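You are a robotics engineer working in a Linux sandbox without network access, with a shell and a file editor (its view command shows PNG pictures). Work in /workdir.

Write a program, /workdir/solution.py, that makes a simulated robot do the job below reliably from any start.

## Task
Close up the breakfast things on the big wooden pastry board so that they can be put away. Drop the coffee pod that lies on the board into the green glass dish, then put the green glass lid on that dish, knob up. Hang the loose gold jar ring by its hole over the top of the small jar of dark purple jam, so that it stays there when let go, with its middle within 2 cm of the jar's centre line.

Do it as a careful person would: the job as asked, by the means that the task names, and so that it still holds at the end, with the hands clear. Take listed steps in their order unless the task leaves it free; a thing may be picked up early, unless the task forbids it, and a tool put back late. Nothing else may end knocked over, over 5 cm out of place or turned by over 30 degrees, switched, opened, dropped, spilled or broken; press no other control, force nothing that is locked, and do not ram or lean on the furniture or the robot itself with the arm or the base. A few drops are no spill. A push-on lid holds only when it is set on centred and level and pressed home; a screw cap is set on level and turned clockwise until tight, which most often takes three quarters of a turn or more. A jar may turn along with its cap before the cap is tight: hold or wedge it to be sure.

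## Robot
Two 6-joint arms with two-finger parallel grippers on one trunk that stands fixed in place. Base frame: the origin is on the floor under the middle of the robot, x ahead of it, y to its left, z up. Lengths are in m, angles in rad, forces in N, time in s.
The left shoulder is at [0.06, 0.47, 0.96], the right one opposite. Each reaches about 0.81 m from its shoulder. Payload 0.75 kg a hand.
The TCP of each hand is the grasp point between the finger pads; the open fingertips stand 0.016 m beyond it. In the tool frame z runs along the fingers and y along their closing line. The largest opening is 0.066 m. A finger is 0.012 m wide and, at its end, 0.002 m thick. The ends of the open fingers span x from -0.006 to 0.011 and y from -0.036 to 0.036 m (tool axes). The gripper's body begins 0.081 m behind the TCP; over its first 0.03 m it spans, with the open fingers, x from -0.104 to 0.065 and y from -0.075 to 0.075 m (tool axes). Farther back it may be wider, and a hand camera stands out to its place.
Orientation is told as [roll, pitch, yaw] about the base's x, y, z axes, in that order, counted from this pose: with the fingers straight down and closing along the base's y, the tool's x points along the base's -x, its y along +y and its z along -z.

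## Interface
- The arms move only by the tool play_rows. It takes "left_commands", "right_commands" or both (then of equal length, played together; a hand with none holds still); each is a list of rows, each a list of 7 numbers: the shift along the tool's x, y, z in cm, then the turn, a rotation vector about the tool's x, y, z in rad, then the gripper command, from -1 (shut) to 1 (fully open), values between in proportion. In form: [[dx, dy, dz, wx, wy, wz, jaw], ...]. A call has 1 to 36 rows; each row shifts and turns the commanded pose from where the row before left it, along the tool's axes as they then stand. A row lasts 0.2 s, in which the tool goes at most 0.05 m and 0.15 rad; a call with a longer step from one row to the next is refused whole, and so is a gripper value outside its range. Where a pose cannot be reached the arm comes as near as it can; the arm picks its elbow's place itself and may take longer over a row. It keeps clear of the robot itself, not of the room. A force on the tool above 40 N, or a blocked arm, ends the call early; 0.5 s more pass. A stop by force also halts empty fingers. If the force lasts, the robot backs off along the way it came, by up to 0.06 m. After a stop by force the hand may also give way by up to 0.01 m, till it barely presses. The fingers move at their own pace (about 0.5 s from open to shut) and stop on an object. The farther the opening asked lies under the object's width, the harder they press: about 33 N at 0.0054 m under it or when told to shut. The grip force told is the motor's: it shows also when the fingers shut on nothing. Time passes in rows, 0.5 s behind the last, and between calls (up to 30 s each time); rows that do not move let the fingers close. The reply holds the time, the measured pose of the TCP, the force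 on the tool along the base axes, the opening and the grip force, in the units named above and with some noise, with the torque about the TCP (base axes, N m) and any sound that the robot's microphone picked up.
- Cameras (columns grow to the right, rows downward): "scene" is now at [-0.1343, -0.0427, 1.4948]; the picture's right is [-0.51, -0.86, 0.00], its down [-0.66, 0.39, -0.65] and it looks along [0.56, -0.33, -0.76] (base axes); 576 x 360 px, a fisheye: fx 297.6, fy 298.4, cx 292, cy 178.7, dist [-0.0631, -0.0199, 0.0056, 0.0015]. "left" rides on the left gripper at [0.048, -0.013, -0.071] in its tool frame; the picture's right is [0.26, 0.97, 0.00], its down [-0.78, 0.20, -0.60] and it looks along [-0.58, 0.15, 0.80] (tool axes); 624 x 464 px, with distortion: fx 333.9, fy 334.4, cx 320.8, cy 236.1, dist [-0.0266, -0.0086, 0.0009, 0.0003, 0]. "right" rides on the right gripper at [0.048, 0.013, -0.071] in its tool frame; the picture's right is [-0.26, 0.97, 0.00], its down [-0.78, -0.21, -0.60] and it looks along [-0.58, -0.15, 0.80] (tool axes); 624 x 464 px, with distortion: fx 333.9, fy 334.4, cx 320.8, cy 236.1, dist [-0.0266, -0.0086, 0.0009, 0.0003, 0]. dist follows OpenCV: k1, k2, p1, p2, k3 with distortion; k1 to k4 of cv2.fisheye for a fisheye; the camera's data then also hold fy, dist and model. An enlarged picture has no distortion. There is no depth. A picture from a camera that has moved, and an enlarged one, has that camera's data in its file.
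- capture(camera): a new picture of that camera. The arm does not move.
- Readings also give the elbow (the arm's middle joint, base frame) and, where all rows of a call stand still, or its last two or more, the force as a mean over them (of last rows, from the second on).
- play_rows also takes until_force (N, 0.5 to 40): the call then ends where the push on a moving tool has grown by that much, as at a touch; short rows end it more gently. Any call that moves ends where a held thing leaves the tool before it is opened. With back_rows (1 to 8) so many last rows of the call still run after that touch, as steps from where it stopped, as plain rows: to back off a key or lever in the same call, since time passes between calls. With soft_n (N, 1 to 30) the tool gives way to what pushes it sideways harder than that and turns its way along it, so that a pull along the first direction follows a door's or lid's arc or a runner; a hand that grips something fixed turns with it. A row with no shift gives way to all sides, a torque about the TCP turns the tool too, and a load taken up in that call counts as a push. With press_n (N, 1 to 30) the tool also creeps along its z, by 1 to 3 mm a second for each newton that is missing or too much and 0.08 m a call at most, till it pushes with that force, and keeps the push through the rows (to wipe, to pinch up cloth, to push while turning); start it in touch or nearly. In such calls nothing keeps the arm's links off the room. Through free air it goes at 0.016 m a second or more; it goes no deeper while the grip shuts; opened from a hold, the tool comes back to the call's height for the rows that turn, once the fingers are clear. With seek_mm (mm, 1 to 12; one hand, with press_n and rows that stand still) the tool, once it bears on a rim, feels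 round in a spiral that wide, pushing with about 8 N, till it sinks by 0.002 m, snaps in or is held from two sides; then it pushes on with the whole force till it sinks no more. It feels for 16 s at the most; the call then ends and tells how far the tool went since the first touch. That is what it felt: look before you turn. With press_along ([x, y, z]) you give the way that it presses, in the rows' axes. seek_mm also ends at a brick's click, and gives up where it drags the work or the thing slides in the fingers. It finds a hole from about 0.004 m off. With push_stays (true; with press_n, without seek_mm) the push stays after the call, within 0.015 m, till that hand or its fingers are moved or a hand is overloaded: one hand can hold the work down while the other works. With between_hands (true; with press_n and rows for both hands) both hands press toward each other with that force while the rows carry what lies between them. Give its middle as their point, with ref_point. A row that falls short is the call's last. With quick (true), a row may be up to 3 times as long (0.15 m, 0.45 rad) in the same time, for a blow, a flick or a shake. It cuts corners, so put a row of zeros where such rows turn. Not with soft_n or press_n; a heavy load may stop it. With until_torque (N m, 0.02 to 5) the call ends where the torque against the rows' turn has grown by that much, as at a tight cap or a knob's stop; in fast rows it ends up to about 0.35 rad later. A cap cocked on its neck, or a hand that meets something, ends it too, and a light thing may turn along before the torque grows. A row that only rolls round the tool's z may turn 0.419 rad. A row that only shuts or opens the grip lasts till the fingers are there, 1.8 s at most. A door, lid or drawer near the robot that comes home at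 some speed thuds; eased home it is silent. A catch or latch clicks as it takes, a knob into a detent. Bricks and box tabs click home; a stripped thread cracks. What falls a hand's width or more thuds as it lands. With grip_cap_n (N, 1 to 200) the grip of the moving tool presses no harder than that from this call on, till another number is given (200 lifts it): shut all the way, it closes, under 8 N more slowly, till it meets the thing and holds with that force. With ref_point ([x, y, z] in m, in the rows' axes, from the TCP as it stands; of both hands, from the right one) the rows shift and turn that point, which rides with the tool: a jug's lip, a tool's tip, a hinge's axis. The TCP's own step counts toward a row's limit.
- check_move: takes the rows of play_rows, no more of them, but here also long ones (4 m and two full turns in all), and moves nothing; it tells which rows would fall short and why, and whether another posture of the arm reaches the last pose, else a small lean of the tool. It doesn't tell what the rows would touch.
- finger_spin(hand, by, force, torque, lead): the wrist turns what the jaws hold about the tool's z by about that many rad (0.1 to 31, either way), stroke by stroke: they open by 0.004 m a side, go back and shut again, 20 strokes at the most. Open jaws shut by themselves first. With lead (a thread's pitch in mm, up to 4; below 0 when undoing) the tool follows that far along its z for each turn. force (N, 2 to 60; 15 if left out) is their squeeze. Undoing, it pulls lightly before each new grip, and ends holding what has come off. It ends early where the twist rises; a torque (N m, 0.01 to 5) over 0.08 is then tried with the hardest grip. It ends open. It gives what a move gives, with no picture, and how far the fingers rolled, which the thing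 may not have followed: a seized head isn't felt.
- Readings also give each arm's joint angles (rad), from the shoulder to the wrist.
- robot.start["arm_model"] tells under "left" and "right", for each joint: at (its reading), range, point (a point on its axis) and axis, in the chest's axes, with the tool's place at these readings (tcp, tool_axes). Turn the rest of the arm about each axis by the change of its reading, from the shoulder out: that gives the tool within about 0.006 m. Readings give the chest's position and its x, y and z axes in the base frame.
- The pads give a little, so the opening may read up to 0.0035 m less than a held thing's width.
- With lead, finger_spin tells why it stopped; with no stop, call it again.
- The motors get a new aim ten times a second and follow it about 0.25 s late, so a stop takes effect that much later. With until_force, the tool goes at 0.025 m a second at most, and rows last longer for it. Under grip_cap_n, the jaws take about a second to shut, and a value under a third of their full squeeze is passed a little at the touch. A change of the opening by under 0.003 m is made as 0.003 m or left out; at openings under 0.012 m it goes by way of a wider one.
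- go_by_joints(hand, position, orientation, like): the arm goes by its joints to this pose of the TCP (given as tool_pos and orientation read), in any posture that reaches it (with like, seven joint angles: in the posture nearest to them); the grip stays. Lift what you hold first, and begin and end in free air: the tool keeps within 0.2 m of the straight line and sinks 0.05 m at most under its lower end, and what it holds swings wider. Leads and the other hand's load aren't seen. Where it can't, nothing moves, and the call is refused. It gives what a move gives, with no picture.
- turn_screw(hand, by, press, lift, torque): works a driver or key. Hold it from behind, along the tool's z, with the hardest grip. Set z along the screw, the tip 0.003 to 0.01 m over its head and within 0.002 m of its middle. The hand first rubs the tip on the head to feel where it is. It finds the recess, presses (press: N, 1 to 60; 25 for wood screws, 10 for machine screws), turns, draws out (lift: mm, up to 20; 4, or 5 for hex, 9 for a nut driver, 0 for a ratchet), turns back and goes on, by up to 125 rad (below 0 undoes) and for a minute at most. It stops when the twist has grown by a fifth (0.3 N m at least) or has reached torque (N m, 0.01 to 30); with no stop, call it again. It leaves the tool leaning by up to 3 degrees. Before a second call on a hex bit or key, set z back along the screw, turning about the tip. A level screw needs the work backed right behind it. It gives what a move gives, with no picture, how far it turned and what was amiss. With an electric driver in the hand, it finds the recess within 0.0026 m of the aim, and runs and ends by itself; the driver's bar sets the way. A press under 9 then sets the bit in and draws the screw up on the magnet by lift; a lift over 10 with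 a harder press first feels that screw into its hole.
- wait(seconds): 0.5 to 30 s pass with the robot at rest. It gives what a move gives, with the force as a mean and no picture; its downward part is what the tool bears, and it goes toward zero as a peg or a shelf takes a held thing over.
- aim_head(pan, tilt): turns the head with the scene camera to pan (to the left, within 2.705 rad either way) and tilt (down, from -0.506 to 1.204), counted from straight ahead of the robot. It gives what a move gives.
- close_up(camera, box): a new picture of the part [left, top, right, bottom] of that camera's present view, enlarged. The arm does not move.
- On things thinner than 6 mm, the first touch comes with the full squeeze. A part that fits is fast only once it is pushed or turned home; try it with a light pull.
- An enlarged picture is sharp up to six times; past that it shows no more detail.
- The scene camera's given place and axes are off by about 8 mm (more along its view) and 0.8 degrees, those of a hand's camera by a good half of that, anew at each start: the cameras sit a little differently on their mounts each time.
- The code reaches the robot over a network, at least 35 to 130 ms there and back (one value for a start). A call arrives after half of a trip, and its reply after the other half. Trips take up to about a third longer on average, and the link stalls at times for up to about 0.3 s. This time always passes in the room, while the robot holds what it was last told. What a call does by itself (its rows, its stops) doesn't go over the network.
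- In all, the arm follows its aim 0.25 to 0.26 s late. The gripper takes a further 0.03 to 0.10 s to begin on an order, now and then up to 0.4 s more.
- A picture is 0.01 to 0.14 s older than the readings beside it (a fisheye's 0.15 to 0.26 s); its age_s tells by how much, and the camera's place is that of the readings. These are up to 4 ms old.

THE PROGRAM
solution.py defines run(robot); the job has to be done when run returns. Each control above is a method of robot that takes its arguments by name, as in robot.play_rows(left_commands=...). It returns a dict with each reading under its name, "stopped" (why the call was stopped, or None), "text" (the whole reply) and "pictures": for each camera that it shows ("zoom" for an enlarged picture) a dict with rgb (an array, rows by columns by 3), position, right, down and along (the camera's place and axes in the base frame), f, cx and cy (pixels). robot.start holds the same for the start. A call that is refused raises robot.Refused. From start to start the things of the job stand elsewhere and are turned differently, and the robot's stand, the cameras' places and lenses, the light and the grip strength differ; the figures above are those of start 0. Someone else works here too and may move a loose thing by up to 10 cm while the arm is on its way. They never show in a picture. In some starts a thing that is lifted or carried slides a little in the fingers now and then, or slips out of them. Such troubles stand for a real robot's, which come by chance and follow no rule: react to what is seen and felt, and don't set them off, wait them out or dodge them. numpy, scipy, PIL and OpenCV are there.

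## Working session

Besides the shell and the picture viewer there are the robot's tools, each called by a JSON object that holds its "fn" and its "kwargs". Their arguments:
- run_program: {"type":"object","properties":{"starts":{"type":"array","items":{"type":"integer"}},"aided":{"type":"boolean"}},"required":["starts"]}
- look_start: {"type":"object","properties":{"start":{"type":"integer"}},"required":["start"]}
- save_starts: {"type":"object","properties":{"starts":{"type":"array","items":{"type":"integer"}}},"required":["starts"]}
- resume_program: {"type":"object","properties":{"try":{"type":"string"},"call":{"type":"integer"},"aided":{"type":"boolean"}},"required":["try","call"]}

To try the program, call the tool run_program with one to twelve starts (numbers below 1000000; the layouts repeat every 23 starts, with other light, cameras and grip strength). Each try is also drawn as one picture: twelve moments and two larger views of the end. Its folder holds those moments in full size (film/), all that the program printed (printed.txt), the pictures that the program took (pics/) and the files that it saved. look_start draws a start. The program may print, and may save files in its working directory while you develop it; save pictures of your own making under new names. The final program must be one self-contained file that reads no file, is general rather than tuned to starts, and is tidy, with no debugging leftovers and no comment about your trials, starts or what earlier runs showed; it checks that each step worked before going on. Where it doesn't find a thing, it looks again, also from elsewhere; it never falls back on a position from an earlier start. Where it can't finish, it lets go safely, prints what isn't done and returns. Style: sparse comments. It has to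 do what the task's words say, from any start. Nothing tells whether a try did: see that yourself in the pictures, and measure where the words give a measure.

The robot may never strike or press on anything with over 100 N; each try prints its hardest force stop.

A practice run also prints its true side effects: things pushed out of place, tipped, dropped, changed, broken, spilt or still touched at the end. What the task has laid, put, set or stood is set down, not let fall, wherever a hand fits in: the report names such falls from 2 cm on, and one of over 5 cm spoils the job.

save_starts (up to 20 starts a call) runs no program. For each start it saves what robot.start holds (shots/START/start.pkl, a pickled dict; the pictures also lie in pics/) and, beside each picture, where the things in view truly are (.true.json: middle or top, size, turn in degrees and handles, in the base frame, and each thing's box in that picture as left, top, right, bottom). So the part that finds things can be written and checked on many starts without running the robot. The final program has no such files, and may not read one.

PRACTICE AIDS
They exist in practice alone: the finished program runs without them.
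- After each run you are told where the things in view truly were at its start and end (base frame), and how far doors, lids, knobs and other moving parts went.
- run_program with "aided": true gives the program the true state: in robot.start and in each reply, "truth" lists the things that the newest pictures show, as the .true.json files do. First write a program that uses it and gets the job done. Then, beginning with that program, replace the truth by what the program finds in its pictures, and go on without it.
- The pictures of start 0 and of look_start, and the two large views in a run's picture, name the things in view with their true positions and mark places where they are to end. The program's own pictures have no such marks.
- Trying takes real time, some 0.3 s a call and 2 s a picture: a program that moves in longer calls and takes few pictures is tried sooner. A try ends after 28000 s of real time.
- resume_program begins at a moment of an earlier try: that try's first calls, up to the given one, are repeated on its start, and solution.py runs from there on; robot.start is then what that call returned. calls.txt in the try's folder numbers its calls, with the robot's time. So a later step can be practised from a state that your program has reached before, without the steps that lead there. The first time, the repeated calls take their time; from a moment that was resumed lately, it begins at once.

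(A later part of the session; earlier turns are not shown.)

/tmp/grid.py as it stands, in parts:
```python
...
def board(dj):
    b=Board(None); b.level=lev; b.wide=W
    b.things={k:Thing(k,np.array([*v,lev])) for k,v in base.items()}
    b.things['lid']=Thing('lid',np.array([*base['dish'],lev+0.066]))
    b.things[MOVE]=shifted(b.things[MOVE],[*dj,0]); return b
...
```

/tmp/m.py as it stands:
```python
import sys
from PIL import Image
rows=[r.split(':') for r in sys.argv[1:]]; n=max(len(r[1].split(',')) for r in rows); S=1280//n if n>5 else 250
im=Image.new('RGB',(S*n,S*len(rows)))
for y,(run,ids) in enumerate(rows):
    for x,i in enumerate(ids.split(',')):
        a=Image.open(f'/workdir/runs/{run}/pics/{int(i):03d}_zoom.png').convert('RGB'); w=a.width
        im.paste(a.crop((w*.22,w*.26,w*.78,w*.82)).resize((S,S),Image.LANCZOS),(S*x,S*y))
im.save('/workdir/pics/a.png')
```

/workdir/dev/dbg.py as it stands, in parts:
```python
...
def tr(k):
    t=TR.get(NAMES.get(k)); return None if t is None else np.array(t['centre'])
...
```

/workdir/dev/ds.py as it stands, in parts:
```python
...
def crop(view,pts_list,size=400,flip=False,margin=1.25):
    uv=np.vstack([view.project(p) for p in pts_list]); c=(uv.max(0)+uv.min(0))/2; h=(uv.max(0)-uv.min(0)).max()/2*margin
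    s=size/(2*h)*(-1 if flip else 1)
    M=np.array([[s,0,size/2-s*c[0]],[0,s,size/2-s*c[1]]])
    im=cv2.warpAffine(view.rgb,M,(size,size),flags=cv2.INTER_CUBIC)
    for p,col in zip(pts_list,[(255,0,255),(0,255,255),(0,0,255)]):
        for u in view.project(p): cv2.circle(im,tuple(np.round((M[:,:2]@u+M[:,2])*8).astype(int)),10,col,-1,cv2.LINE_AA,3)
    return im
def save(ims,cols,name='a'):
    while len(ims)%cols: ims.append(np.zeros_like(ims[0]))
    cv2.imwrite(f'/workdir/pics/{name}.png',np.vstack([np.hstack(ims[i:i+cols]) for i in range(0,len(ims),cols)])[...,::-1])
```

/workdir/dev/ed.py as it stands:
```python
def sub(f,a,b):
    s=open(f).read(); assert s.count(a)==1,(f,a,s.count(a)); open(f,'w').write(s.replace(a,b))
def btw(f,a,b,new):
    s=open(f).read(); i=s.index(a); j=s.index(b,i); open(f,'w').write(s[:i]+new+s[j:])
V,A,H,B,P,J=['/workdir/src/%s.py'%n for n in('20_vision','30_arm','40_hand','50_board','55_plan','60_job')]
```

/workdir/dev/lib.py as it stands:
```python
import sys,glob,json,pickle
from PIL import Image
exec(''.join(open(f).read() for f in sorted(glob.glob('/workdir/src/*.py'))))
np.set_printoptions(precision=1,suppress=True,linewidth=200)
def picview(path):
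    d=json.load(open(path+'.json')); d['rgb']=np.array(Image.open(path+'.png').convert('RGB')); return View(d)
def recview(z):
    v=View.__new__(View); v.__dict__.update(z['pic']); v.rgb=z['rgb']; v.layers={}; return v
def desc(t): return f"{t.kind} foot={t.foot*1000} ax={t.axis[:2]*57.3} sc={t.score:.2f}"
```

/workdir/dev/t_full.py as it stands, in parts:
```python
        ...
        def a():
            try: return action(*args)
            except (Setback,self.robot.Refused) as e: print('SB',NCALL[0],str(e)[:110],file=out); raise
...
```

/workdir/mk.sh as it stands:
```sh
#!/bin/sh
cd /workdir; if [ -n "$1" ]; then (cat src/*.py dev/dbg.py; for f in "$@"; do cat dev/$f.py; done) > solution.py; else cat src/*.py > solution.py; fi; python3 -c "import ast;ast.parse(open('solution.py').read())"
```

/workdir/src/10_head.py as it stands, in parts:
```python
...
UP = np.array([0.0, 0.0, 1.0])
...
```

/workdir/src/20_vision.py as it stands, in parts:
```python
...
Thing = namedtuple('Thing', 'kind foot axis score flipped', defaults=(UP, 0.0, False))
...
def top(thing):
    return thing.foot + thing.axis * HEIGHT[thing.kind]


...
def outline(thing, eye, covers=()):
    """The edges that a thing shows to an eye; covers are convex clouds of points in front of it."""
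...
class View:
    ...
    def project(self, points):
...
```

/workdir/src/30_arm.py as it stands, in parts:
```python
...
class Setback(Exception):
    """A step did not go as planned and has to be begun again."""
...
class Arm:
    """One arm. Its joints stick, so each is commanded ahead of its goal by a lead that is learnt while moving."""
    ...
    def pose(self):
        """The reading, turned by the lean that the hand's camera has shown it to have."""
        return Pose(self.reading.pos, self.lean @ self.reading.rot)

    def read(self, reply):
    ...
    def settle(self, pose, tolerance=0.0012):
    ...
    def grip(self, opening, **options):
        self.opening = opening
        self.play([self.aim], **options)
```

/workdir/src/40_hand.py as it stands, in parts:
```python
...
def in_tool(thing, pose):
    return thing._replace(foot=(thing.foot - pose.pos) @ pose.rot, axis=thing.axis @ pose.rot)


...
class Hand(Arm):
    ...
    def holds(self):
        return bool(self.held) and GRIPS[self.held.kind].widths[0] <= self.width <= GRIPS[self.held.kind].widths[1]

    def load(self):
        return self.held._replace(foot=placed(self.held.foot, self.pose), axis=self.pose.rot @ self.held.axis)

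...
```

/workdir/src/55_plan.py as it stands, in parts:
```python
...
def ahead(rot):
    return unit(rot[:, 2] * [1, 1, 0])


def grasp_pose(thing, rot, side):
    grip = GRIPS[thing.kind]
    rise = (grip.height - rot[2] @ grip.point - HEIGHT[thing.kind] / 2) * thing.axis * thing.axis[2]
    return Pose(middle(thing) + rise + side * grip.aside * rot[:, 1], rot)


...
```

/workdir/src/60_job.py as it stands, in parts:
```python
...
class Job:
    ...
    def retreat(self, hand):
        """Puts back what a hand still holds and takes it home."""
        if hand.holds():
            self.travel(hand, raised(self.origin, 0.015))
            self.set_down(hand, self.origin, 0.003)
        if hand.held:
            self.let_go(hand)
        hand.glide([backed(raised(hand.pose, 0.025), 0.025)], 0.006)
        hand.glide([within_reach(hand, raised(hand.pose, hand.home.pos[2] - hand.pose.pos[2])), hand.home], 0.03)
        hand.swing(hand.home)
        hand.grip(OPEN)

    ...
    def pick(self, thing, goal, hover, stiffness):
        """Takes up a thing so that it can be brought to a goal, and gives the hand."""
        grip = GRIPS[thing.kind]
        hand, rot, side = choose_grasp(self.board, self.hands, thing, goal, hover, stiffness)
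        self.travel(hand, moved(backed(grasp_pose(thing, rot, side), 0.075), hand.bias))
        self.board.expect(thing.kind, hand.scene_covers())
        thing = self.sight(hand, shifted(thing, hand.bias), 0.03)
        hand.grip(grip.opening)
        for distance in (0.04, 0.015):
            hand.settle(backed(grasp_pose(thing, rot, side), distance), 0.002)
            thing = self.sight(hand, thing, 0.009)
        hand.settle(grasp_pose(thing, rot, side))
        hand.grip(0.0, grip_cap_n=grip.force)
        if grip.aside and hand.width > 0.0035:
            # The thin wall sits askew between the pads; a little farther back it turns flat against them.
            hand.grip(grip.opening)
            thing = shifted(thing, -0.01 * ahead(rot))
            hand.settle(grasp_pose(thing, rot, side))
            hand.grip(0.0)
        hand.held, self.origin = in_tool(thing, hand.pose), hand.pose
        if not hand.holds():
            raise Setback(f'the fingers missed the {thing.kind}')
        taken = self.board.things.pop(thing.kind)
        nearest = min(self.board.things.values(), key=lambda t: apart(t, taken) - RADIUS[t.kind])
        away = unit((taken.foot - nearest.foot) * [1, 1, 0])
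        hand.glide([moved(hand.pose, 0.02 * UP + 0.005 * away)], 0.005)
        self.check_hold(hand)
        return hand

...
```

```bash
cd /workdir && grep -n -A22 'PICK ring' runs/086_start11/log.txt | cut -c1-230 | head -40; ls runs/086_start11/pics | grep left.png | tr '\n' ' '; sed -n 140,172p runs/086_start11/calls.txt | awk '{printf "%s:%s:%s ", $1,$2,substr($4,1,2)}'; ls runs/086_start11/film
```

```text
45:PICK ring 153
46-   expect 59 ring mid=[472.7  91.3 961. ] ax=[-0.2 -0.1] sc=0.70 err=[-18.3   1.3  19. ] ttilt=0 [ 0.  -0.2  0. ]
47-    22 hand  ring mid=[488.4  89.1 938.5] ax=[-3.5 -0.2] sc=0.70 err=[-2.6 -0.9 -3.5] ttilt=0 d [-7.5 -1.1  4.3]
48-    23 hand  ring mid=[487.8  88.  938.5] ax=[ 0.1 -0.1] sc=0.67 err=[-3.2 -2.  -3.5] ttilt=0 d [ 3.  -1.   2.3]
49-    24 hand  ring mid=[492.4  88.  941. ] ax=[-0.  0.] sc=0.67 err=[ 1.4 -2.  -1. ] ttilt=0 d [4.6 0.  2.3]
50-  !! 165 play_rows stopped in row 1 (left hand): the force on the tool passed its limit at 40 N (the readings
51-Setback: the left arm was stopped: stopped in row 1 (left hand): the force on the tool passed its limit at 40 N (the readings are from after the stop); the commanded pose is now the measured one
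52-END [-718.  202. -968.] 177 | None
53-    25 scene jar mid=[565.   83.3 998.7] ax=[ 3.7 -0.4] sc=0.71 err=[-19.    3.3  18.7] ttilt=0 d [-2.5  2.1 -0.2]
54-    26 scene jar mid=[567.2  81.3 999.1] ax=[ 0.3 -0.1] sc=0.71 err=[-16.8   1.3  19.1] ttilt=0 d [-0.2  0.1  0.1]
55-    27 scene jar mid=[567.6  80.5 998.8] ax=[-1.   0.1] sc=0.75 err=[-16.4   0.5  18.8] ttilt=0 d [ 0.2 -0.7 -0.2]
56-    28 scene jar mid=[567.3  80.3 999.2] ax=[-0.1  0.2] sc=0.75 err=[-16.7   0.3  19.2] ttilt=0 d [-0.1 -0.9  0.2]
57-Setback: the ring was not found
58-END [-719.  202. -972.] 180 | None
59-    29 scene jar mid=[567.5  81.  998.7] ax=[0.1 0.3] sc=0.70 err=[-16.5   1.   18.7] ttilt=0 d [ 0.1 -0.2 -0.3]
60-    30 scene jar mid=[567.4  81.  999. ] ax=[ 0. -0.] sc=0.69 err=[-16.6   1.   19. ] ttilt=0 d [-0.  -0.2 -0. ]
61-    31 scene jar mid=[567.3  78.3 999.7] ax=[-0.3  0.1] sc=0.74 err=[-16.7  -1.7  19.7] ttilt=0 d [-0.1 -2.9  0.7]
62-    32 scene jar mid=[567.2  80.6 999.3] ax=[-0.1 -0.2] sc=0.73 err=[-16.8   0.6  19.3] ttilt=0 d [-0.2 -0.6  0.4]
63-Setback: the ring was not found
64-END [-719.  202. -972.] 180 | None
65-    33 scene jar mid=[567.1  81.5 999.3] ax=[-0.1  0.1] sc=0.70 err=[-16.9   1.5  19.3] ttilt=0 d [-0.3  0.3  0.3]
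66-    34 scene jar mid=[567.3  81.  999. ] ax=[ 0. -0.] sc=0.69 err=[-16.7   1.   19. ] ttilt=0 d [-0.1 -0.2 -0. ]
67-    35 scene jar mid=[567.3  81.1 999. ] ax=[-0.1 -0.4] sc=0.73 err=[-16.7   1.1  19. ] ttilt=0 d [-0.1 -0.1 -0. ]
000_left.png 003_left.png 028_left.png 035_left.png 037_left.png 042_left.png 077_left.png 082_left.png 088_left.png 096_left.png 101_left.png 179_left.png 183_left.png 185_left.png 203_left.png 232_left.png 263_left.png 291_left.png 320_left.png 140:130.7:pl 141:131.7:pl 142:132.7:pl 143:134.9:pl 144:134.9:cl 145:135.9:pl 146:138.3:pl 147:142.5:pl 148:143.3:go 149:144.7:pl 150:144.7:cl 151:144.8:cl 152:144.9:cl 153:145.0:cl 154:149.4:pl 155:150.4:pl 156:150.5:cl 157:150.6:ca 158:151.8:pl 159:153.2:pl 160:154.1:pl 161:154.2:ca 162:155.6:pl 163:155.7:ca 164:156.9:pl 165:157.8:pl 166:160.2:pl 167:164.7:pl 168:165.6:go 169:166.8:pl 170:166.8:cl 171:166.9:cl 172:167.1:cl 00_0s.png
01_15s.png
02_34s.png
03_55s.png
04_71s.png
05_88s.png
06_110s.png
07_133s.png
08_160s.png
09_190s.png
10_231s.png
11_258s.png
```

```bash
cd /workdir && cat > /tmp/h4.py <<'EOF'
exec(open('/workdir/dev/lib.py').read())
R=pickle.load(open('runs/086_start11/rec.pkl','rb'))
im=Image.new('RGB',(1248,928))
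for j,i in enumerate((22,23,24)):
    v=recview(R[i]); t=Thing(*R[i]['found']); a=v.rgb.copy()
    for p in v.project(outline(t,v.eye,R[i]['covers']).points): cv2.circle(a,tuple(int(x) for x in p),2,(0,255,0),-1)
    im.paste(Image.fromarray(a),(624*(j%2),464*(j//2)))
im.paste(Image.open('runs/086_start11/film/08_160s.png').resize((624,390)),(624,464))
im.save('pics/a.png')
EOF
python3 /tmp/h4.py; grep -n -B1 -A6 'PICK' runs/086_start11/log.txt | grep ' w ' | cut -c1-200
```

```text
21-  w left [ 43.  -59.8] 0.0457 held [7.7 0.9 9. ] bias [ 18.    0.8 -26.1] lean [-2.7  2.2  0. ]
36-  w right [44.7 34. ] 0.0246 held [17.4 -1.9 18.3] bias [ 16.3  -0.7 -15.1] lean [0.4 1.5 0. ]
```

View /workdir/pics/a.png

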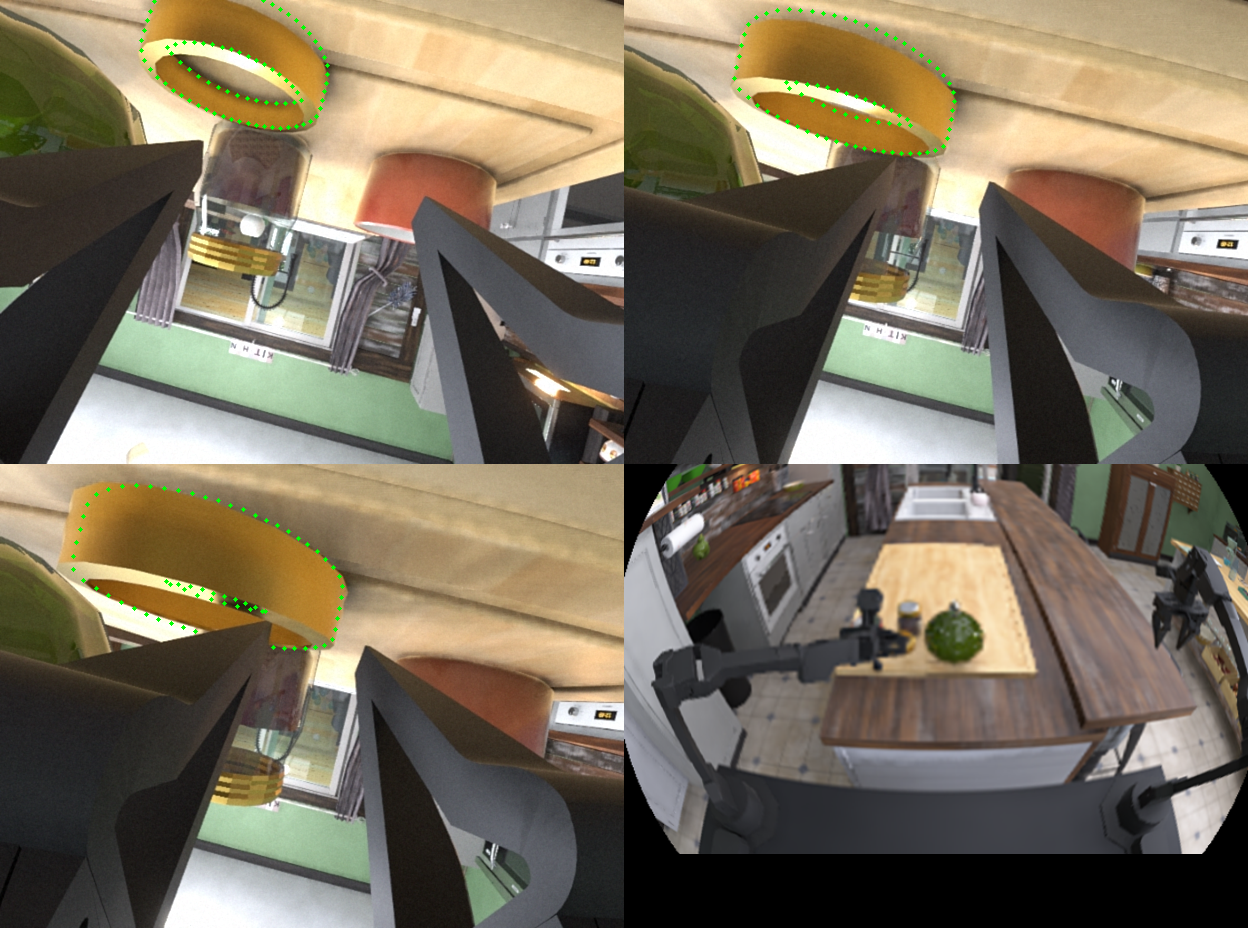

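```bash
cd /workdir && cat > /tmp/e.py <<'EOF'
exec(open('/workdir/dev/ed.py').read())
sub(J,"""        hand.settle(grasp_pose(thing, rot, side))
        hand.grip(0.0, grip_cap_n=grip.force)
""","""        hand.settle(grasp_pose(thing, rot, side))
        hand.held = in_tool(thing, hand.pose)
        hand.grip(0.0, grip_cap_n=grip.force)
""")
sub(J,"""        \"\"\"Puts back what a hand still holds and takes it home.\"\"\"
        if hand.holds():
""","""        \"\"\"Puts back what a hand has lifted, lets go and takes the hand home.\"\"\"
        if hand.holds() and hand.held.kind not in self.board.things:
""")
EOF
python3 /tmp/e.py && cat > dev/t_gs.py <<'EOF'
_g=Arm.grip; SEEN=[]
def g(self,opening,**o):
    _g(self,opening,**o)
    if opening==0 and self.held.kind not in SEEN:
        SEEN.append(self.held.kind); raise Setback('INJECTED stop in grip')
Arm.grip=g
EOF
./mk.sh t_full t_gs && echo ok
```

```text
ok
```

{"fn": "run_program", "kwargs": {"starts": [11,7], "aided": true}}

```text
start 11: the program ran to its end; ended at 280 s after 289 calls; force stops 0; side effects: none; picture: runs/087_start11/film.png
truly, at the start (base frame, m): coffee pod middle [0.489, 0.185, 0.956], turned 0.0 degrees; candy dish middle [0.509, -0.035, 0.967], turned 0.0 degrees; candy dish lid middle [0.509, -0.185, 0.983], turned 0.0 degrees; jar ring middle [0.491, 0.09, 0.942], turned 0.0 degrees; preserve jar middle [0.584, 0.08, 0.98], turned 0.0 degrees; ramekin middle [0.579, 0.195, 0.957], turned 0.0 degrees
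truly, at the end (base frame, m): candy dish middle [0.509, -0.035, 0.967], turned 0.0 degrees; candy dish lid middle [0.509, -0.035, 1.049], turned 33.0 degrees; jar ring middle [0.588, 0.078, 1.004], turned -27.0 degrees; preserve jar middle [0.585, 0.079, 0.98], turned -3.0 degrees; ramekin middle [0.579, 0.195, 0.957], turned 0.0 degrees
truly, parts that move: island top drawer slides from 0 (shut) to 410 (open) mm: 0 at the start, 0 to 0 on the way, 0 at the end
SB 37 INJECTED stop in grip
SB 99 the lid has been moved
SB 131 INJECTED stop in grip
SB 191 INJECTED stop in grip
END [-91.  12. -38.] 0 | None
o7.9 o8.2 1,1,-4|7 h -6,-1 t51 b0.61; o10.0 2,-1,-7|1 h -8,-7 t46 b0.69; END [ 3. -1. 24.] 0 | [ 0. -0. 24.] 1 0.81
Done.

start 7: the program ran to its end; ended at 240 s after 249 calls; force stops 0; side effects: none; picture: runs/087_start7/film.png
truly, at the start (base frame, m): coffee pod middle [0.394, 0.135, 0.956], turned 0.0 degrees; candy dish middle [0.414, -0.085, 0.967], turned 0.0 degrees; candy dish lid middle [0.414, -0.235, 0.983], turned 0.0 degrees; jar ring middle [0.396, 0.04, 0.942], turned 0.0 degrees; preserve jar middle [0.489, 0.03, 0.98], turned 0.0 degrees; ramekin middle [0.484, 0.145, 0.957], turned 0.0 degrees
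truly, at the end (base frame, m): candy dish middle [0.414, -0.085, 0.967], turned 0.0 degrees; candy dish lid middle [0.415, -0.082, 1.049], turned 35.0 degrees; jar ring middle [0.496, 0.027, 1.004], turned 13.0 degrees; preserve jar middle [0.494, 0.026, 0.98], turned -2.0 degrees; ramekin middle [0.484, 0.145, 0.957], turned 0.0 degrees
truly, parts that move: island top drawer slides from 0 (shut) to 410 (open) mm: 0 at the start, 0 to 0 on the way, 0 at the end
SB 34 INJECTED stop in grip
SB 104 INJECTED stop in grip
SB 164 INJECTED stop in grip
END [-89.   5. -38.] 0 | None
o8.2 o8.1 1,1,-3|2 h -4,-2 t42 b0.85; o8.3 1,1,-7|1 h -8,-6 t44 b0.80; END [ 2.  1. 24.] 0 | [-0.  1. 24.] 0 0.83
Done.
```

```bash
cd /workdir && ./mk.sh && awk 'length>120' solution.py | wc -l && cp solution.py bak/solution_088.py && cp -r src bak/src_088 && python3 - <<'EOF'
import ast,re
s=open('/workdir/solution.py').read(); t=ast.parse(s)
names=[n.name for n in ast.walk(t) if isinstance(n,(ast.FunctionDef,ast.ClassDef))]
names+=[x.id for n in t.body if isinstance(n,ast.Assign) for g in n.targets for x in ast.walk(g) if isinstance(x,ast.Name)]
print('unused:',[n for n in names if len(re.findall(r'\b'+n+r'\b',s))<2])
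print([l.strip() for l in s.splitlines() if '#' in l or 'print(' in l or 'open(' in l or 'truth' in l])
EOF
```

```text
0
unused: ['run']
['# Contrast of a part against its surround, as weights on (green - red, blue - green, brightness).', '# Profiles are (radius, height above the foot) in mm. Parts with a side show only from above (1) or below (-1).', '# Cross-sections (z, x from, x to, thickness) of a finger and boxes (x, y, z ranges) of the gripper, in mm.', '# What the gripper keeps clear of: tubes (inner radius, outer radius, top) in mm.', '# One that looks too small for its place has fallen off the board.', '# The dish stands out well, but its near edge has a pale band that can pass for the board.', "# A point of the fingers, its height above a thing's foot and shift aside, the openings, and what a good hold is.", '# The thin wall sits askew between the pads; a little farther back it turns flat against them.', '# The jar hangs in the ring, so the ring is over it after all.', "print(f'Setback: {setback}')", '# The lid is checked once more at the end, since the work on the ring is done right beside it.', "print('Not done: ' + ', '.join(undone) if undone else 'Done.')"]
```

{"fn": "run_program", "kwargs": {"starts": [174,175,176,177,178,179,180,181,182,183,184,185]}}

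```text
start 174: the program ran to its end; ended at 183 s after 169 calls; force stops 0; side effects: none; picture: runs/088_start174/film.png
truly, at the start (base frame, m): coffee pod middle [0.474, 0.185, 0.956], turned 0.0 degrees; candy dish middle [0.494, -0.035, 0.967], turned 0.0 degrees; candy dish lid middle [0.494, -0.185, 0.983], turned 0.0 degrees; jar ring middle [0.476, 0.09, 0.942], turned 0.0 degrees; preserve jar middle [0.569, 0.08, 0.98], turned 0.0 degrees; ramekin middle [0.564, 0.195, 0.957], turned 0.0 degrees
truly, at the end (base frame, m): candy dish middle [0.494, -0.035, 0.967], turned 0.0 degrees; candy dish lid middle [0.491, -0.032, 1.049], turned 36.0 degrees; jar ring middle [0.575, 0.079, 1.004], turned -33.0 degrees; preserve jar middle [0.572, 0.08, 0.98], turned -5.0 degrees; ramekin middle [0.564, 0.195, 0.957], turned 0.0 degrees
truly, parts that move: island top drawer slides from 0 (shut) to 410 (open) mm: 0 at the start, 0 to 0 on the way, 0 at the end
Setback: the lid has been moved
Done.

start 175: the program ran to its end; ended at 150 s after 150 calls; force stops 0; side effects: none; picture: runs/088_start175/film.png
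truly, at the start (base frame, m): coffee pod middle [0.495, 0.185, 0.956], turned 0.0 degrees; candy dish middle [0.515, -0.035, 0.967], turned 0.0 degrees; candy dish lid middle [0.515, -0.185, 0.983], turned 0.0 degrees; jar ring middle [0.497, 0.09, 0.942], turned 0.0 degrees; preserve jar middle [0.59, 0.08, 0.98], turned 0.0 degrees; ramekin middle [0.585, 0.195, 0.957], turned 0.0 degrees
truly, at the end (base frame, m): candy dish middle [0.515, -0.035, 0.967], turned 0.0 degrees; candy dish lid middle [0.518, -0.036, 1.049], turned 25.0 degrees; jar ring middle [0.596, 0.079, 1.004], turned -27.0 degrees; preserve jar middle [0.594, 0.08, 0.98], turned -7.0 degrees; ramekin middle [0.585, 0.195, 0.957], turned 0.0 degrees
truly, parts that move: island top drawer slides from 0 (shut) to 410 (open) mm: 0 at the start, 0 to 0 on the way, 0 at the end
Done.

start 176: the program ran to its end; ended at 539 s after 486 calls; force stops 2, the hardest at 40 N; side effects: none; picture: runs/088_start176/film.png
truly, at the start (base frame, m): coffee pod middle [0.503, 0.135, 0.956], turned 0.0 degrees; candy dish middle [0.523, -0.085, 0.967], turned 0.0 degrees; candy dish lid middle [0.523, -0.235, 0.983], turned 0.0 degrees; jar ring middle [0.505, 0.04, 0.942], turned 0.0 degrees; preserve jar middle [0.598, 0.03, 0.98], turned 0.0 degrees
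truly, at the end (base frame, m): candy dish middle [0.523, -0.085, 0.967], turned 0.0 degrees; candy dish lid middle [0.521, -0.085, 1.049], turned 40.0 degrees; jar ring middle [0.621, 0.028, 1.025], turned -36.0 degrees; preserve jar middle [0.623, 0.016, 0.98], turned -7.0 degrees
truly, parts that move: island top drawer slides from 0 (shut) to 410 (open) mm: 0 at the start, 0 to 0 on the way, 0 at the end
Setback: the left arm was stopped: stopped in row 8 (left hand): the held thing left the tool; the commanded pose is now the measured one
Setback: the jar has been moved
Setback: the ring does not go over the jar
Done.

start 177: the program ran to its end; ended at 340 s after 300 calls; force stops 0; side effects: none; picture: runs/088_start177/film.png
truly, at the start (base frame, m): coffee pod middle [0.463, 0.185, 0.956], turned 0.0 degrees; candy dish middle [0.483, -0.035, 0.967], turned 0.0 degrees; candy dish lid middle [0.483, -0.185, 0.983], turned 0.0 degrees; jar ring middle [0.465, 0.09, 0.942], turned 0.0 degrees; preserve jar middle [0.558, 0.08, 0.98], turned 0.0 degrees; ramekin middle [0.553, 0.195, 0.957], turned 0.0 degrees
truly, at the end (base frame, m): candy dish middle [0.483, -0.035, 0.967], turned 0.0 degrees; candy dish lid middle [0.485, -0.037, 1.049], turned 26.0 degrees; jar ring middle [0.565, 0.081, 1.004], turned 21.0 degrees; preserve jar middle [0.563, 0.081, 0.98], turned -7.0 degrees; ramekin middle [0.553, 0.195, 0.957], turned 0.0 degrees
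truly, parts that move: island top drawer slides from 0 (shut) to 410 (open) mm: 0 at the start, 0 to 0 on the way, 0 at the end
Setback: the ring has slid to the ends of the fingers
Setback: the ring has slid to the ends of the fingers
Setback: the ring has slid to the ends of the fingers
Done.

start 178: the program ran to its end; ended at 154 s after 148 calls; force stops 0; side effects: none; picture: runs/088_start178/film.png
truly, at the start (base frame, m): coffee pod middle [0.464, 0.135, 0.956], turned 0.0 degrees; candy dish middle [0.484, -0.085, 0.967], turned 0.0 degrees; candy dish lid middle [0.484, -0.235, 0.983], turned 0.0 degrees; jar ring middle [0.466, 0.04, 0.942], turned 0.0 degrees; preserve jar middle [0.559, 0.03, 0.98], turned 0.0 degrees
truly, at the end (base frame, m): candy dish middle [0.484, -0.085, 0.967], turned 0.0 degrees; candy dish lid middle [0.485, -0.083, 1.049], turned 41.0 degrees; jar ring middle [0.557, 0.024, 1.004], turned -32.0 degrees; preserve jar middle [0.555, 0.025, 0.98], turned -1.0 degrees
truly, parts that move: island top drawer slides from 0 (shut) to 410 (open) mm: 0 at the start, 0 to 0 on the way, 0 at the end
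Done.

start 179: the program ran to its end; ended at 152 s after 149 calls; force stops 0; side effects: none; picture: runs/088_start179/film.png
truly, at the start (base frame, m): coffee pod middle [0.494, 0.185, 0.956], turned 0.0 degrees; candy dish middle [0.514, -0.035, 0.967], turned 0.0 degrees; candy dish lid middle [0.514, -0.185, 0.983], turned 0.0 degrees; jar ring middle [0.496, 0.09, 0.942], turned 0.0 degrees; preserve jar middle [0.589, 0.08, 0.98], turned 0.0 degrees; ramekin middle [0.584, 0.195, 0.957], turned 0.0 degrees
truly, at the end (base frame, m): candy dish middle [0.514, -0.035, 0.967], turned 0.0 degrees; candy dish lid middle [0.516, -0.037, 1.049], turned 20.0 degrees; jar ring middle [0.595, 0.079, 1.004], turned -39.0 degrees; preserve jar middle [0.593, 0.079, 0.98], turned -6.0 degrees; ramekin middle [0.584, 0.195, 0.957], turned 0.0 degrees
truly, parts that move: island top drawer slides from 0 (shut) to 410 (open) mm: 0 at the start, 0 to 0 on the way, 0 at the end
Done.

start 180: the program ran to its end; ended at 170 s after 169 calls; force stops 0; side effects: none; picture: runs/088_start180/film.png
truly, at the start (base frame, m): coffee pod middle [0.555, 0.159, 0.956], turned 0.0 degrees; candy dish middle [0.575, -0.061, 0.967], turned 0.0 degrees; candy dish lid middle [0.575, -0.211, 0.983], turned 0.0 degrees; jar ring middle [0.557, 0.064, 0.942], turned 0.0 degrees; preserve jar middle [0.65, 0.054, 0.98], turned 0.0 degrees
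truly, at the end (base frame, m): candy dish middle [0.575, -0.061, 0.967], turned 0.0 degrees; candy dish lid middle [0.575, -0.063, 1.049], turned 12.0 degrees; jar ring middle [0.652, 0.053, 1.004], turned -15.0 degrees; preserve jar middle [0.65, 0.054, 0.98], turned 2.0 degrees
truly, parts that move: island top drawer slides from 0 (shut) to 410 (open) mm: 0 at the start, 0 to 0 on the way, 0 at the end
Done.

start 181: the program ran to its end; ended at 249 s after 242 calls; force stops 0; side effects: none; picture: runs/088_start181/film.png
truly, at the start (base frame, m): coffee pod middle [0.481, 0.135, 0.956], turned 0.0 degrees; candy dish middle [0.501, -0.085, 0.967], turned 0.0 degrees; candy dish lid middle [0.501, -0.235, 0.983], turned 0.0 degrees; jar ring middle [0.483, 0.04, 0.942], turned 0.0 degrees; preserve jar middle [0.576, 0.03, 0.98], turned 0.0 degrees
truly, at the end (base frame, m): candy dish middle [0.501, -0.084, 0.967], turned 0.0 degrees; candy dish lid middle [0.501, -0.082, 1.049], turned 73.0 degrees; jar ring middle [0.576, 0.023, 1.004], turned -31.0 degrees; preserve jar middle [0.573, 0.024, 0.98], turned -1.0 degrees
truly, parts that move: island top drawer slides from 0 (shut) to 410 (open) mm: 0 at the start, 0 to 0 on the way, 0 at the end
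Setback: the ring has slid to the ends of the fingers
Done.

start 182: the program ran to its end; ended at 239 s after 220 calls; force stops 0; side effects: none; picture: runs/088_start182/film.png
truly, at the start (base frame, m): coffee pod middle [0.505, 0.185, 0.956], turned 0.0 degrees; candy dish middle [0.525, -0.035, 0.967], turned 0.0 degrees; candy dish lid middle [0.525, -0.185, 0.983], turned 0.0 degrees; jar ring middle [0.507, 0.09, 0.942], turned 0.0 degrees; preserve jar middle [0.6, 0.08, 0.98], turned 0.0 degrees
truly, at the end (base frame, m): coffee pod middle [0.524, -0.044, 0.962], turned 9.0 degrees; candy dish middle [0.525, -0.035, 0.967], turned 0.0 degrees; candy dish lid middle [0.527, -0.031, 1.049], turned 26.0 degrees; jar ring middle [0.597, 0.076, 1.004], turned -27.0 degrees; preserve jar middle [0.594, 0.077, 0.98], turned 0.0 degrees
truly, parts that move: island top drawer slides from 0 (shut) to 410 (open) mm: 0 at the start, 0 to 0 on the way, 0 at the end
Setback: the ring has slid to the ends of the fingers
Done.

start 183: the program ran to its end; ended at 155 s after 154 calls; force stops 0; side effects: none; picture: runs/088_start183/film.png
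truly, at the start (base frame, m): coffee pod middle [0.451, 0.235, 0.956], turned 0.0 degrees; candy dish middle [0.471, 0.015, 0.967], turned 0.0 degrees; candy dish lid middle [0.471, -0.135, 0.983], turned 0.0 degrees; jar ring middle [0.453, 0.14, 0.942], turned 0.0 degrees; preserve jar middle [0.546, 0.13, 0.98], turned 0.0 degrees; ramekin middle [0.541, 0.245, 0.957], turned 0.0 degrees
truly, at the end (base frame, m): candy dish middle [0.471, 0.015, 0.967], turned 0.0 degrees; candy dish lid middle [0.472, 0.015, 1.049], turned 17.0 degrees; jar ring middle [0.549, 0.129, 1.004], turned -24.0 degrees; preserve jar middle [0.547, 0.13, 0.98], turned -1.0 degrees; ramekin middle [0.541, 0.245, 0.957], turned 0.0 degrees
truly, parts that move: island top drawer slides from 0 (shut) to 410 (open) mm: 0 at the start, 0 to 0 on the way, 0 at the end
Done.

start 184: the program ran to its end; ended at 258 s after 248 calls; force stops 0; side effects: none; picture: runs/088_start184/film.png
truly, at the start (base frame, m): coffee pod middle [0.485, 0.135, 0.956], turned 0.0 degrees; candy dish middle [0.505, -0.085, 0.967], turned 0.0 degrees; candy dish lid middle [0.505, -0.235, 0.983], turned 0.0 degrees; jar ring middle [0.487, 0.04, 0.942], turned 0.0 degrees; preserve jar middle [0.58, 0.03, 0.98], turned 0.0 degrees
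truly, at the end (base frame, m): candy dish middle [0.505, -0.085, 0.967], turned 0.0 degrees; candy dish lid middle [0.503, -0.085, 1.049], turned 59.0 degrees; jar ring middle [0.586, 0.028, 1.004], turned -34.0 degrees; preserve jar middle [0.584, 0.03, 0.98], turned -12.0 degrees
truly, parts that move: island top drawer slides from 0 (shut) to 410 (open) mm: 0 at the start, 0 to 0 on the way, 0 at the end
Done.

start 185: the program ran to its end; ended at 220 s after 212 calls; force stops 0; side effects: none; picture: runs/088_start185/film.png
truly, at the start (base frame, m): coffee pod middle [0.421, 0.135, 0.956], turned 0.0 degrees; candy dish middle [0.441, -0.085, 0.967], turned 0.0 degrees; candy dish lid middle [0.441, -0.235, 0.983], turned 0.0 degrees; jar ring middle [0.423, 0.04, 0.942], turned 0.0 degrees; preserve jar middle [0.516, 0.03, 0.98], turned 0.0 degrees; ramekin middle [0.511, 0.145, 0.957], turned 0.0 degrees
truly, at the end (base frame, m): candy dish middle [0.441, -0.085, 0.967], turned 0.0 degrees; candy dish lid middle [0.445, -0.084, 1.049], turned 32.0 degrees; jar ring middle [0.518, 0.029, 1.004], turned -41.0 degrees; preserve jar middle [0.517, 0.029, 0.98], turned 0.0 degrees; ramekin middle [0.511, 0.145, 0.957], turned 0.0 degrees
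truly, parts that move: island top drawer slides from 0 (shut) to 410 (open) mm: 0 at the start, 0 to 0 on the way, 0 at the end
Setback: the right arm was stopped: stopped in row 6 (right hand): the held thing left the tool; the commanded pose is now the measured one
Setback: the lid has been moved
Done.
```

```bash
cd /workdir && cat > /tmp/ver.py <<'EOF'
import glob,sys
from PIL import Image, ImageDraw
runs=sorted(glob.glob(f'/workdir/runs/{sys.argv[1]}_*')); S=210
im=Image.new('RGB',(S*6,S*4))
for i,r in enumerate(runs):
    fs=sorted(glob.glob(r+'/pics/*.png')); names=[f.split('/')[-1] for f in fs]; num=[int(n[:3]) for n in names]
    k=next(j for j,n in enumerate(names) if 'right' in n and num[j]>10)
    gaps=[j for j in range(1,k) if num[j]-num[j-1]>5 and 'zoom' in names[j] and 'zoom' in names[j+1]]
    for row,f in enumerate((fs[gaps[-1]+1],fs[-2])):
        a=Image.open(f).convert('RGB').resize((S,S),Image.LANCZOS); ImageDraw.Draw(a).text((3,3),r[-3:],fill=(0,0,255))
        im.paste(a,(S*(i%6),S*(2*(i//6)+row)))
im.save('/workdir/pics/b.png')
EOF
python3 /tmp/ver.py 088; ls runs/088_start176/pics | grep png | sed 's/_zoom.png//; s/.png//' | tail -n +45 | tr '\n' ' '
```

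```text
090 103 104 105 106 110 111_left 114_left 117_left 133_left 138_right 139 140 141 142 156 157 158 159 160 161 162 166 167_left 173_left 176_left 182_left 186_right 187 209 210 211 212 213 214 215 218 219_left 224_left 227_left 239_left 242_right 243 244 245 246 250_left 251 252 253 254 256 257 265 266 268 269 272 273 275 276_left 277 278 280 285 286 293 294 296 297 300 301 303 304_left 305 306 307 312 313 323 324 326 327 330 331 333 334_left 335 336 337 340 341 347 348 350 351 355 356 358 359_left 360 376 377 378 379 380 381 382 385 386_left 390_left 392_left 400_left 403_right 404 405 406 407 410_left 411 412 413 414 417 418 425 426 428 429 433 434 436 437_left 438 439 440 444 445 452 453 455 456 460 461 463 464_left 465 466 467 475 476 482 483 486 487 490 491 493 494_left 495 496 497 499 500 508 509 512 513 516 517 529 530 531 
```

View /workdir/pics/b.png

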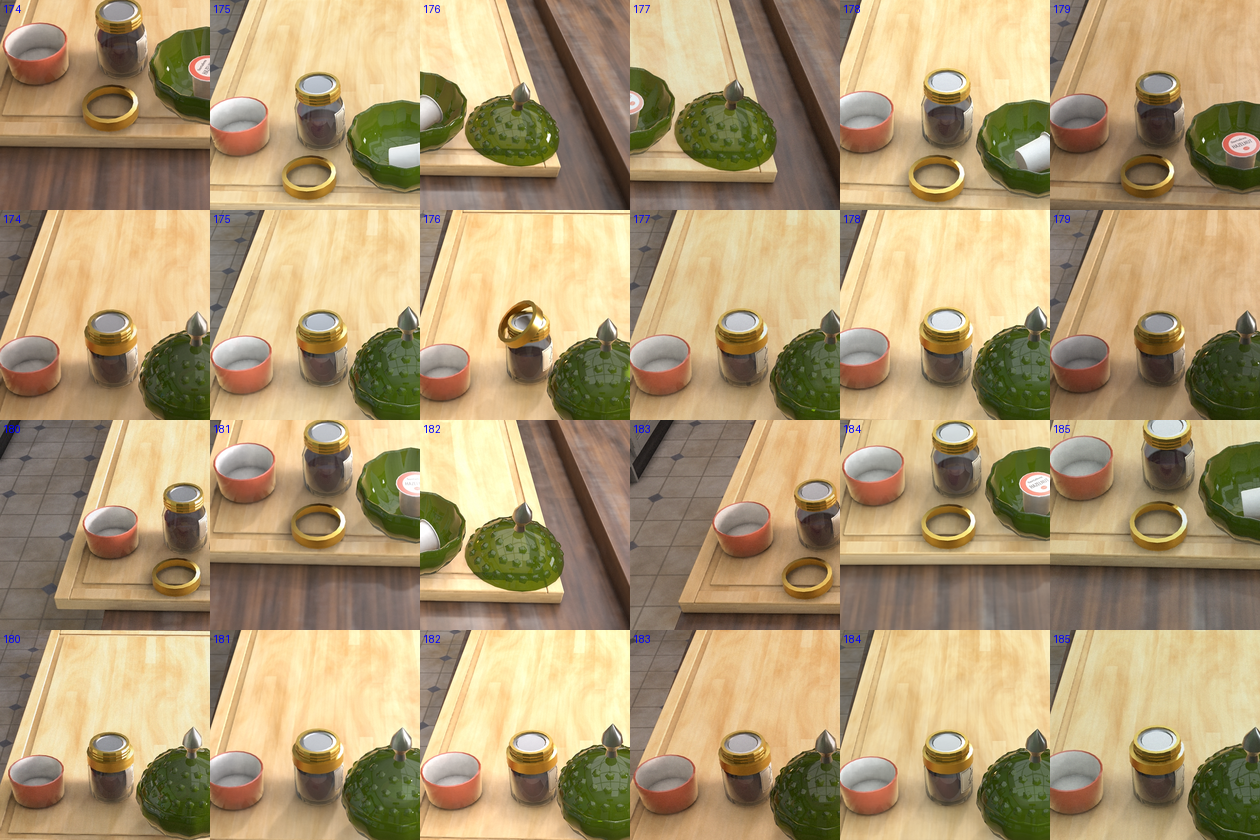

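```bash
cd /workdir && python3 /tmp/m.py 088_start176:256,265,272,285,293,300,323,330 088_start176:257,266,273,286,294,301,324,331 088_start176:417,425,433,452,460,482,490,516 088_start176:418,426,434,453,461,483,491,517 && python3 - <<'EOF'
from PIL import Image
import glob
a=Image.open('/workdir/pics/a.png'); im=Image.new('RGB',(1280,a.height+240)); im.paste(a,(0,0))
for i,r in enumerate((180,183)):
    f=sorted(glob.glob(f'/workdir/runs/088_start{r}/film/*.png'))[3]; b=Image.open(f); w,h=b.size
    im.paste(b.crop((w*.33,h*.22,w*.68,h*.57)).resize((384,240),Image.LANCZOS),(400*i,a.height))
im.save('/workdir/pics/a.png')
EOF
```

```text
(no output)
```

View /workdir/pics/a.png

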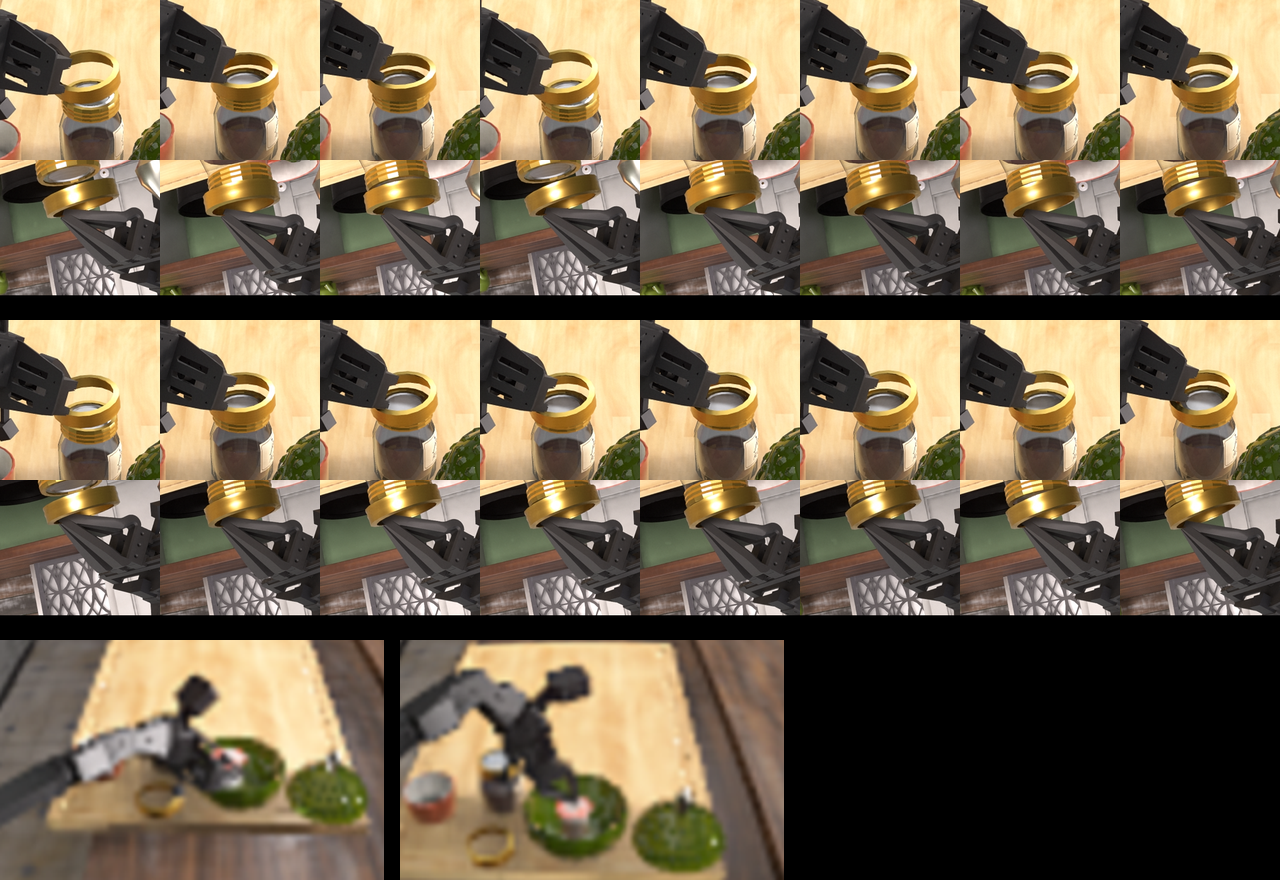

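```bash
cd /workdir && python3 - <<'EOF'
from PIL import Image
import glob,json,numpy as np
im=Image.new('RGB',(1280,800))
def z(f):
    a=Image.open(f).convert('RGB'); w,h=a.size; return a.crop((w*.25,h*.25,w*.75,h*.75)).resize((320,320),Image.LANCZOS)
R='runs/088_start176/pics/'
g=sorted(glob.glob('runs/083_start153/pics/*_zoom.png'))
for i,f in enumerate([R+'265_zoom.png',R+'266_zoom.png',g[-5],g[-4]]): im.paste(z(f),(320*i,0))
L=sorted(glob.glob('runs/083_start153/pics/*_left.png'))[-1]
for i,f in enumerate([R+'250_left.png',R+'410_left.png',R+'494_left.png',L]): im.paste(Image.open(f).resize((320,240)),(320*i,320))
for i,r in enumerate((180,183)):
    f=sorted(glob.glob(f'/workdir/runs/088_start{r}/film/*.png'))[4]; b=Image.open(f); w,h=b.size
    im.paste(b.crop((w*.33,h*.22,w*.68,h*.57)).resize((384,240),Image.LANCZOS),(400*i,560))
im.save('pics/a.png')
for f in [R+'%d_left.json'%n for n in (250,276,304,334,410,437,464,494)]+[L[:-3]+'json']:
    d=json.load(open(f)); print(f[-14:],d['position'],d['along'])
EOF
```

```text
/250_left.json [0.5505, 0.113, 1.0831] [0.867, -0.4966, 0.04]
/276_left.json [0.5573, 0.1004, 1.0669] [0.8667, -0.4986, -0.013]
/304_left.json [0.5609, 0.1011, 1.0691] [0.8716, -0.4901, -0.0087]
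/334_left.json [0.5599, 0.0995, 1.0716] [0.8649, -0.5012, -0.0268]
/410_left.json [0.5598, 0.1098, 1.0776] [0.8678, -0.4906, 0.0786]
/437_left.json [0.5654, 0.0945, 1.06] [0.8672, -0.4977, 0.0191]
/464_left.json [0.5664, 0.0938, 1.0621] [0.8681, -0.4961, -0.0152]
/494_left.json [0.5686, 0.093, 1.0627] [0.8653, -0.5008, 0.0211]
/137_left.json [0.5433, 0.1178, 1.0867] [0.8568, -0.5155, -0.0121]
```

View /workdir/pics/a.png

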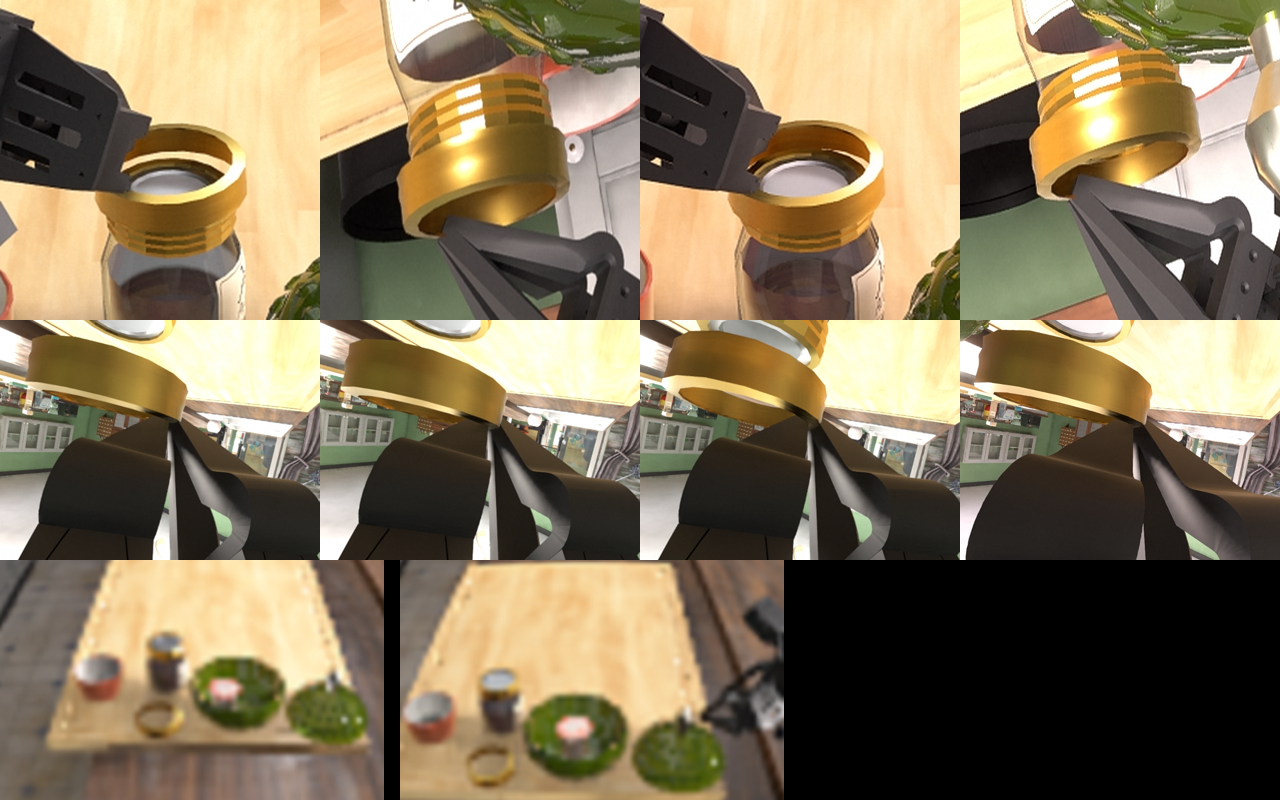

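```bash
cd /workdir && grep go_by runs/088_start176/calls.txt | tr '\n' ';'; cat > dev/t_lat.py <<'EOF'
_sl=Job.spot_load; O=sys.stdout
def sl(self,hand,*a):
    r=_sl(self,hand,*a); f=ahead(hand.pose.rot); A=np.array([f,np.cross(UP,f),UP])
    if r.kind=='ring': print('[%.0f,%.0f,%.0f'%tuple(A@((tr('ring')-tr('jar'))*1000-[2.5,0,54])),'e%.0f,%.0f,%.0f]'%tuple(A@(r.foot-top(self.board.things['jar']))*1000),end='',file=O)
    return r
Job.spot_load=sl
ATTEMPTS=1
EOF
./mk.sh t_full t_only t_lat && echo ok
```

```text
1 0.9 s go_by_joints;4 4.0 s go_by_joints;46 46.2 s go_by_joints;88 83.6 s go_by_joints;129 128.8 s go_by_joints;133 137.3 s go_by_joints;176 187.7 s go_by_joints;180 197.0 s go_by_joints;332 365.1 s go_by_joints;336 373.8 s go_by_joints;478 528.4 s go_by_joints;482 537.3 s go_by_joints;ok
```

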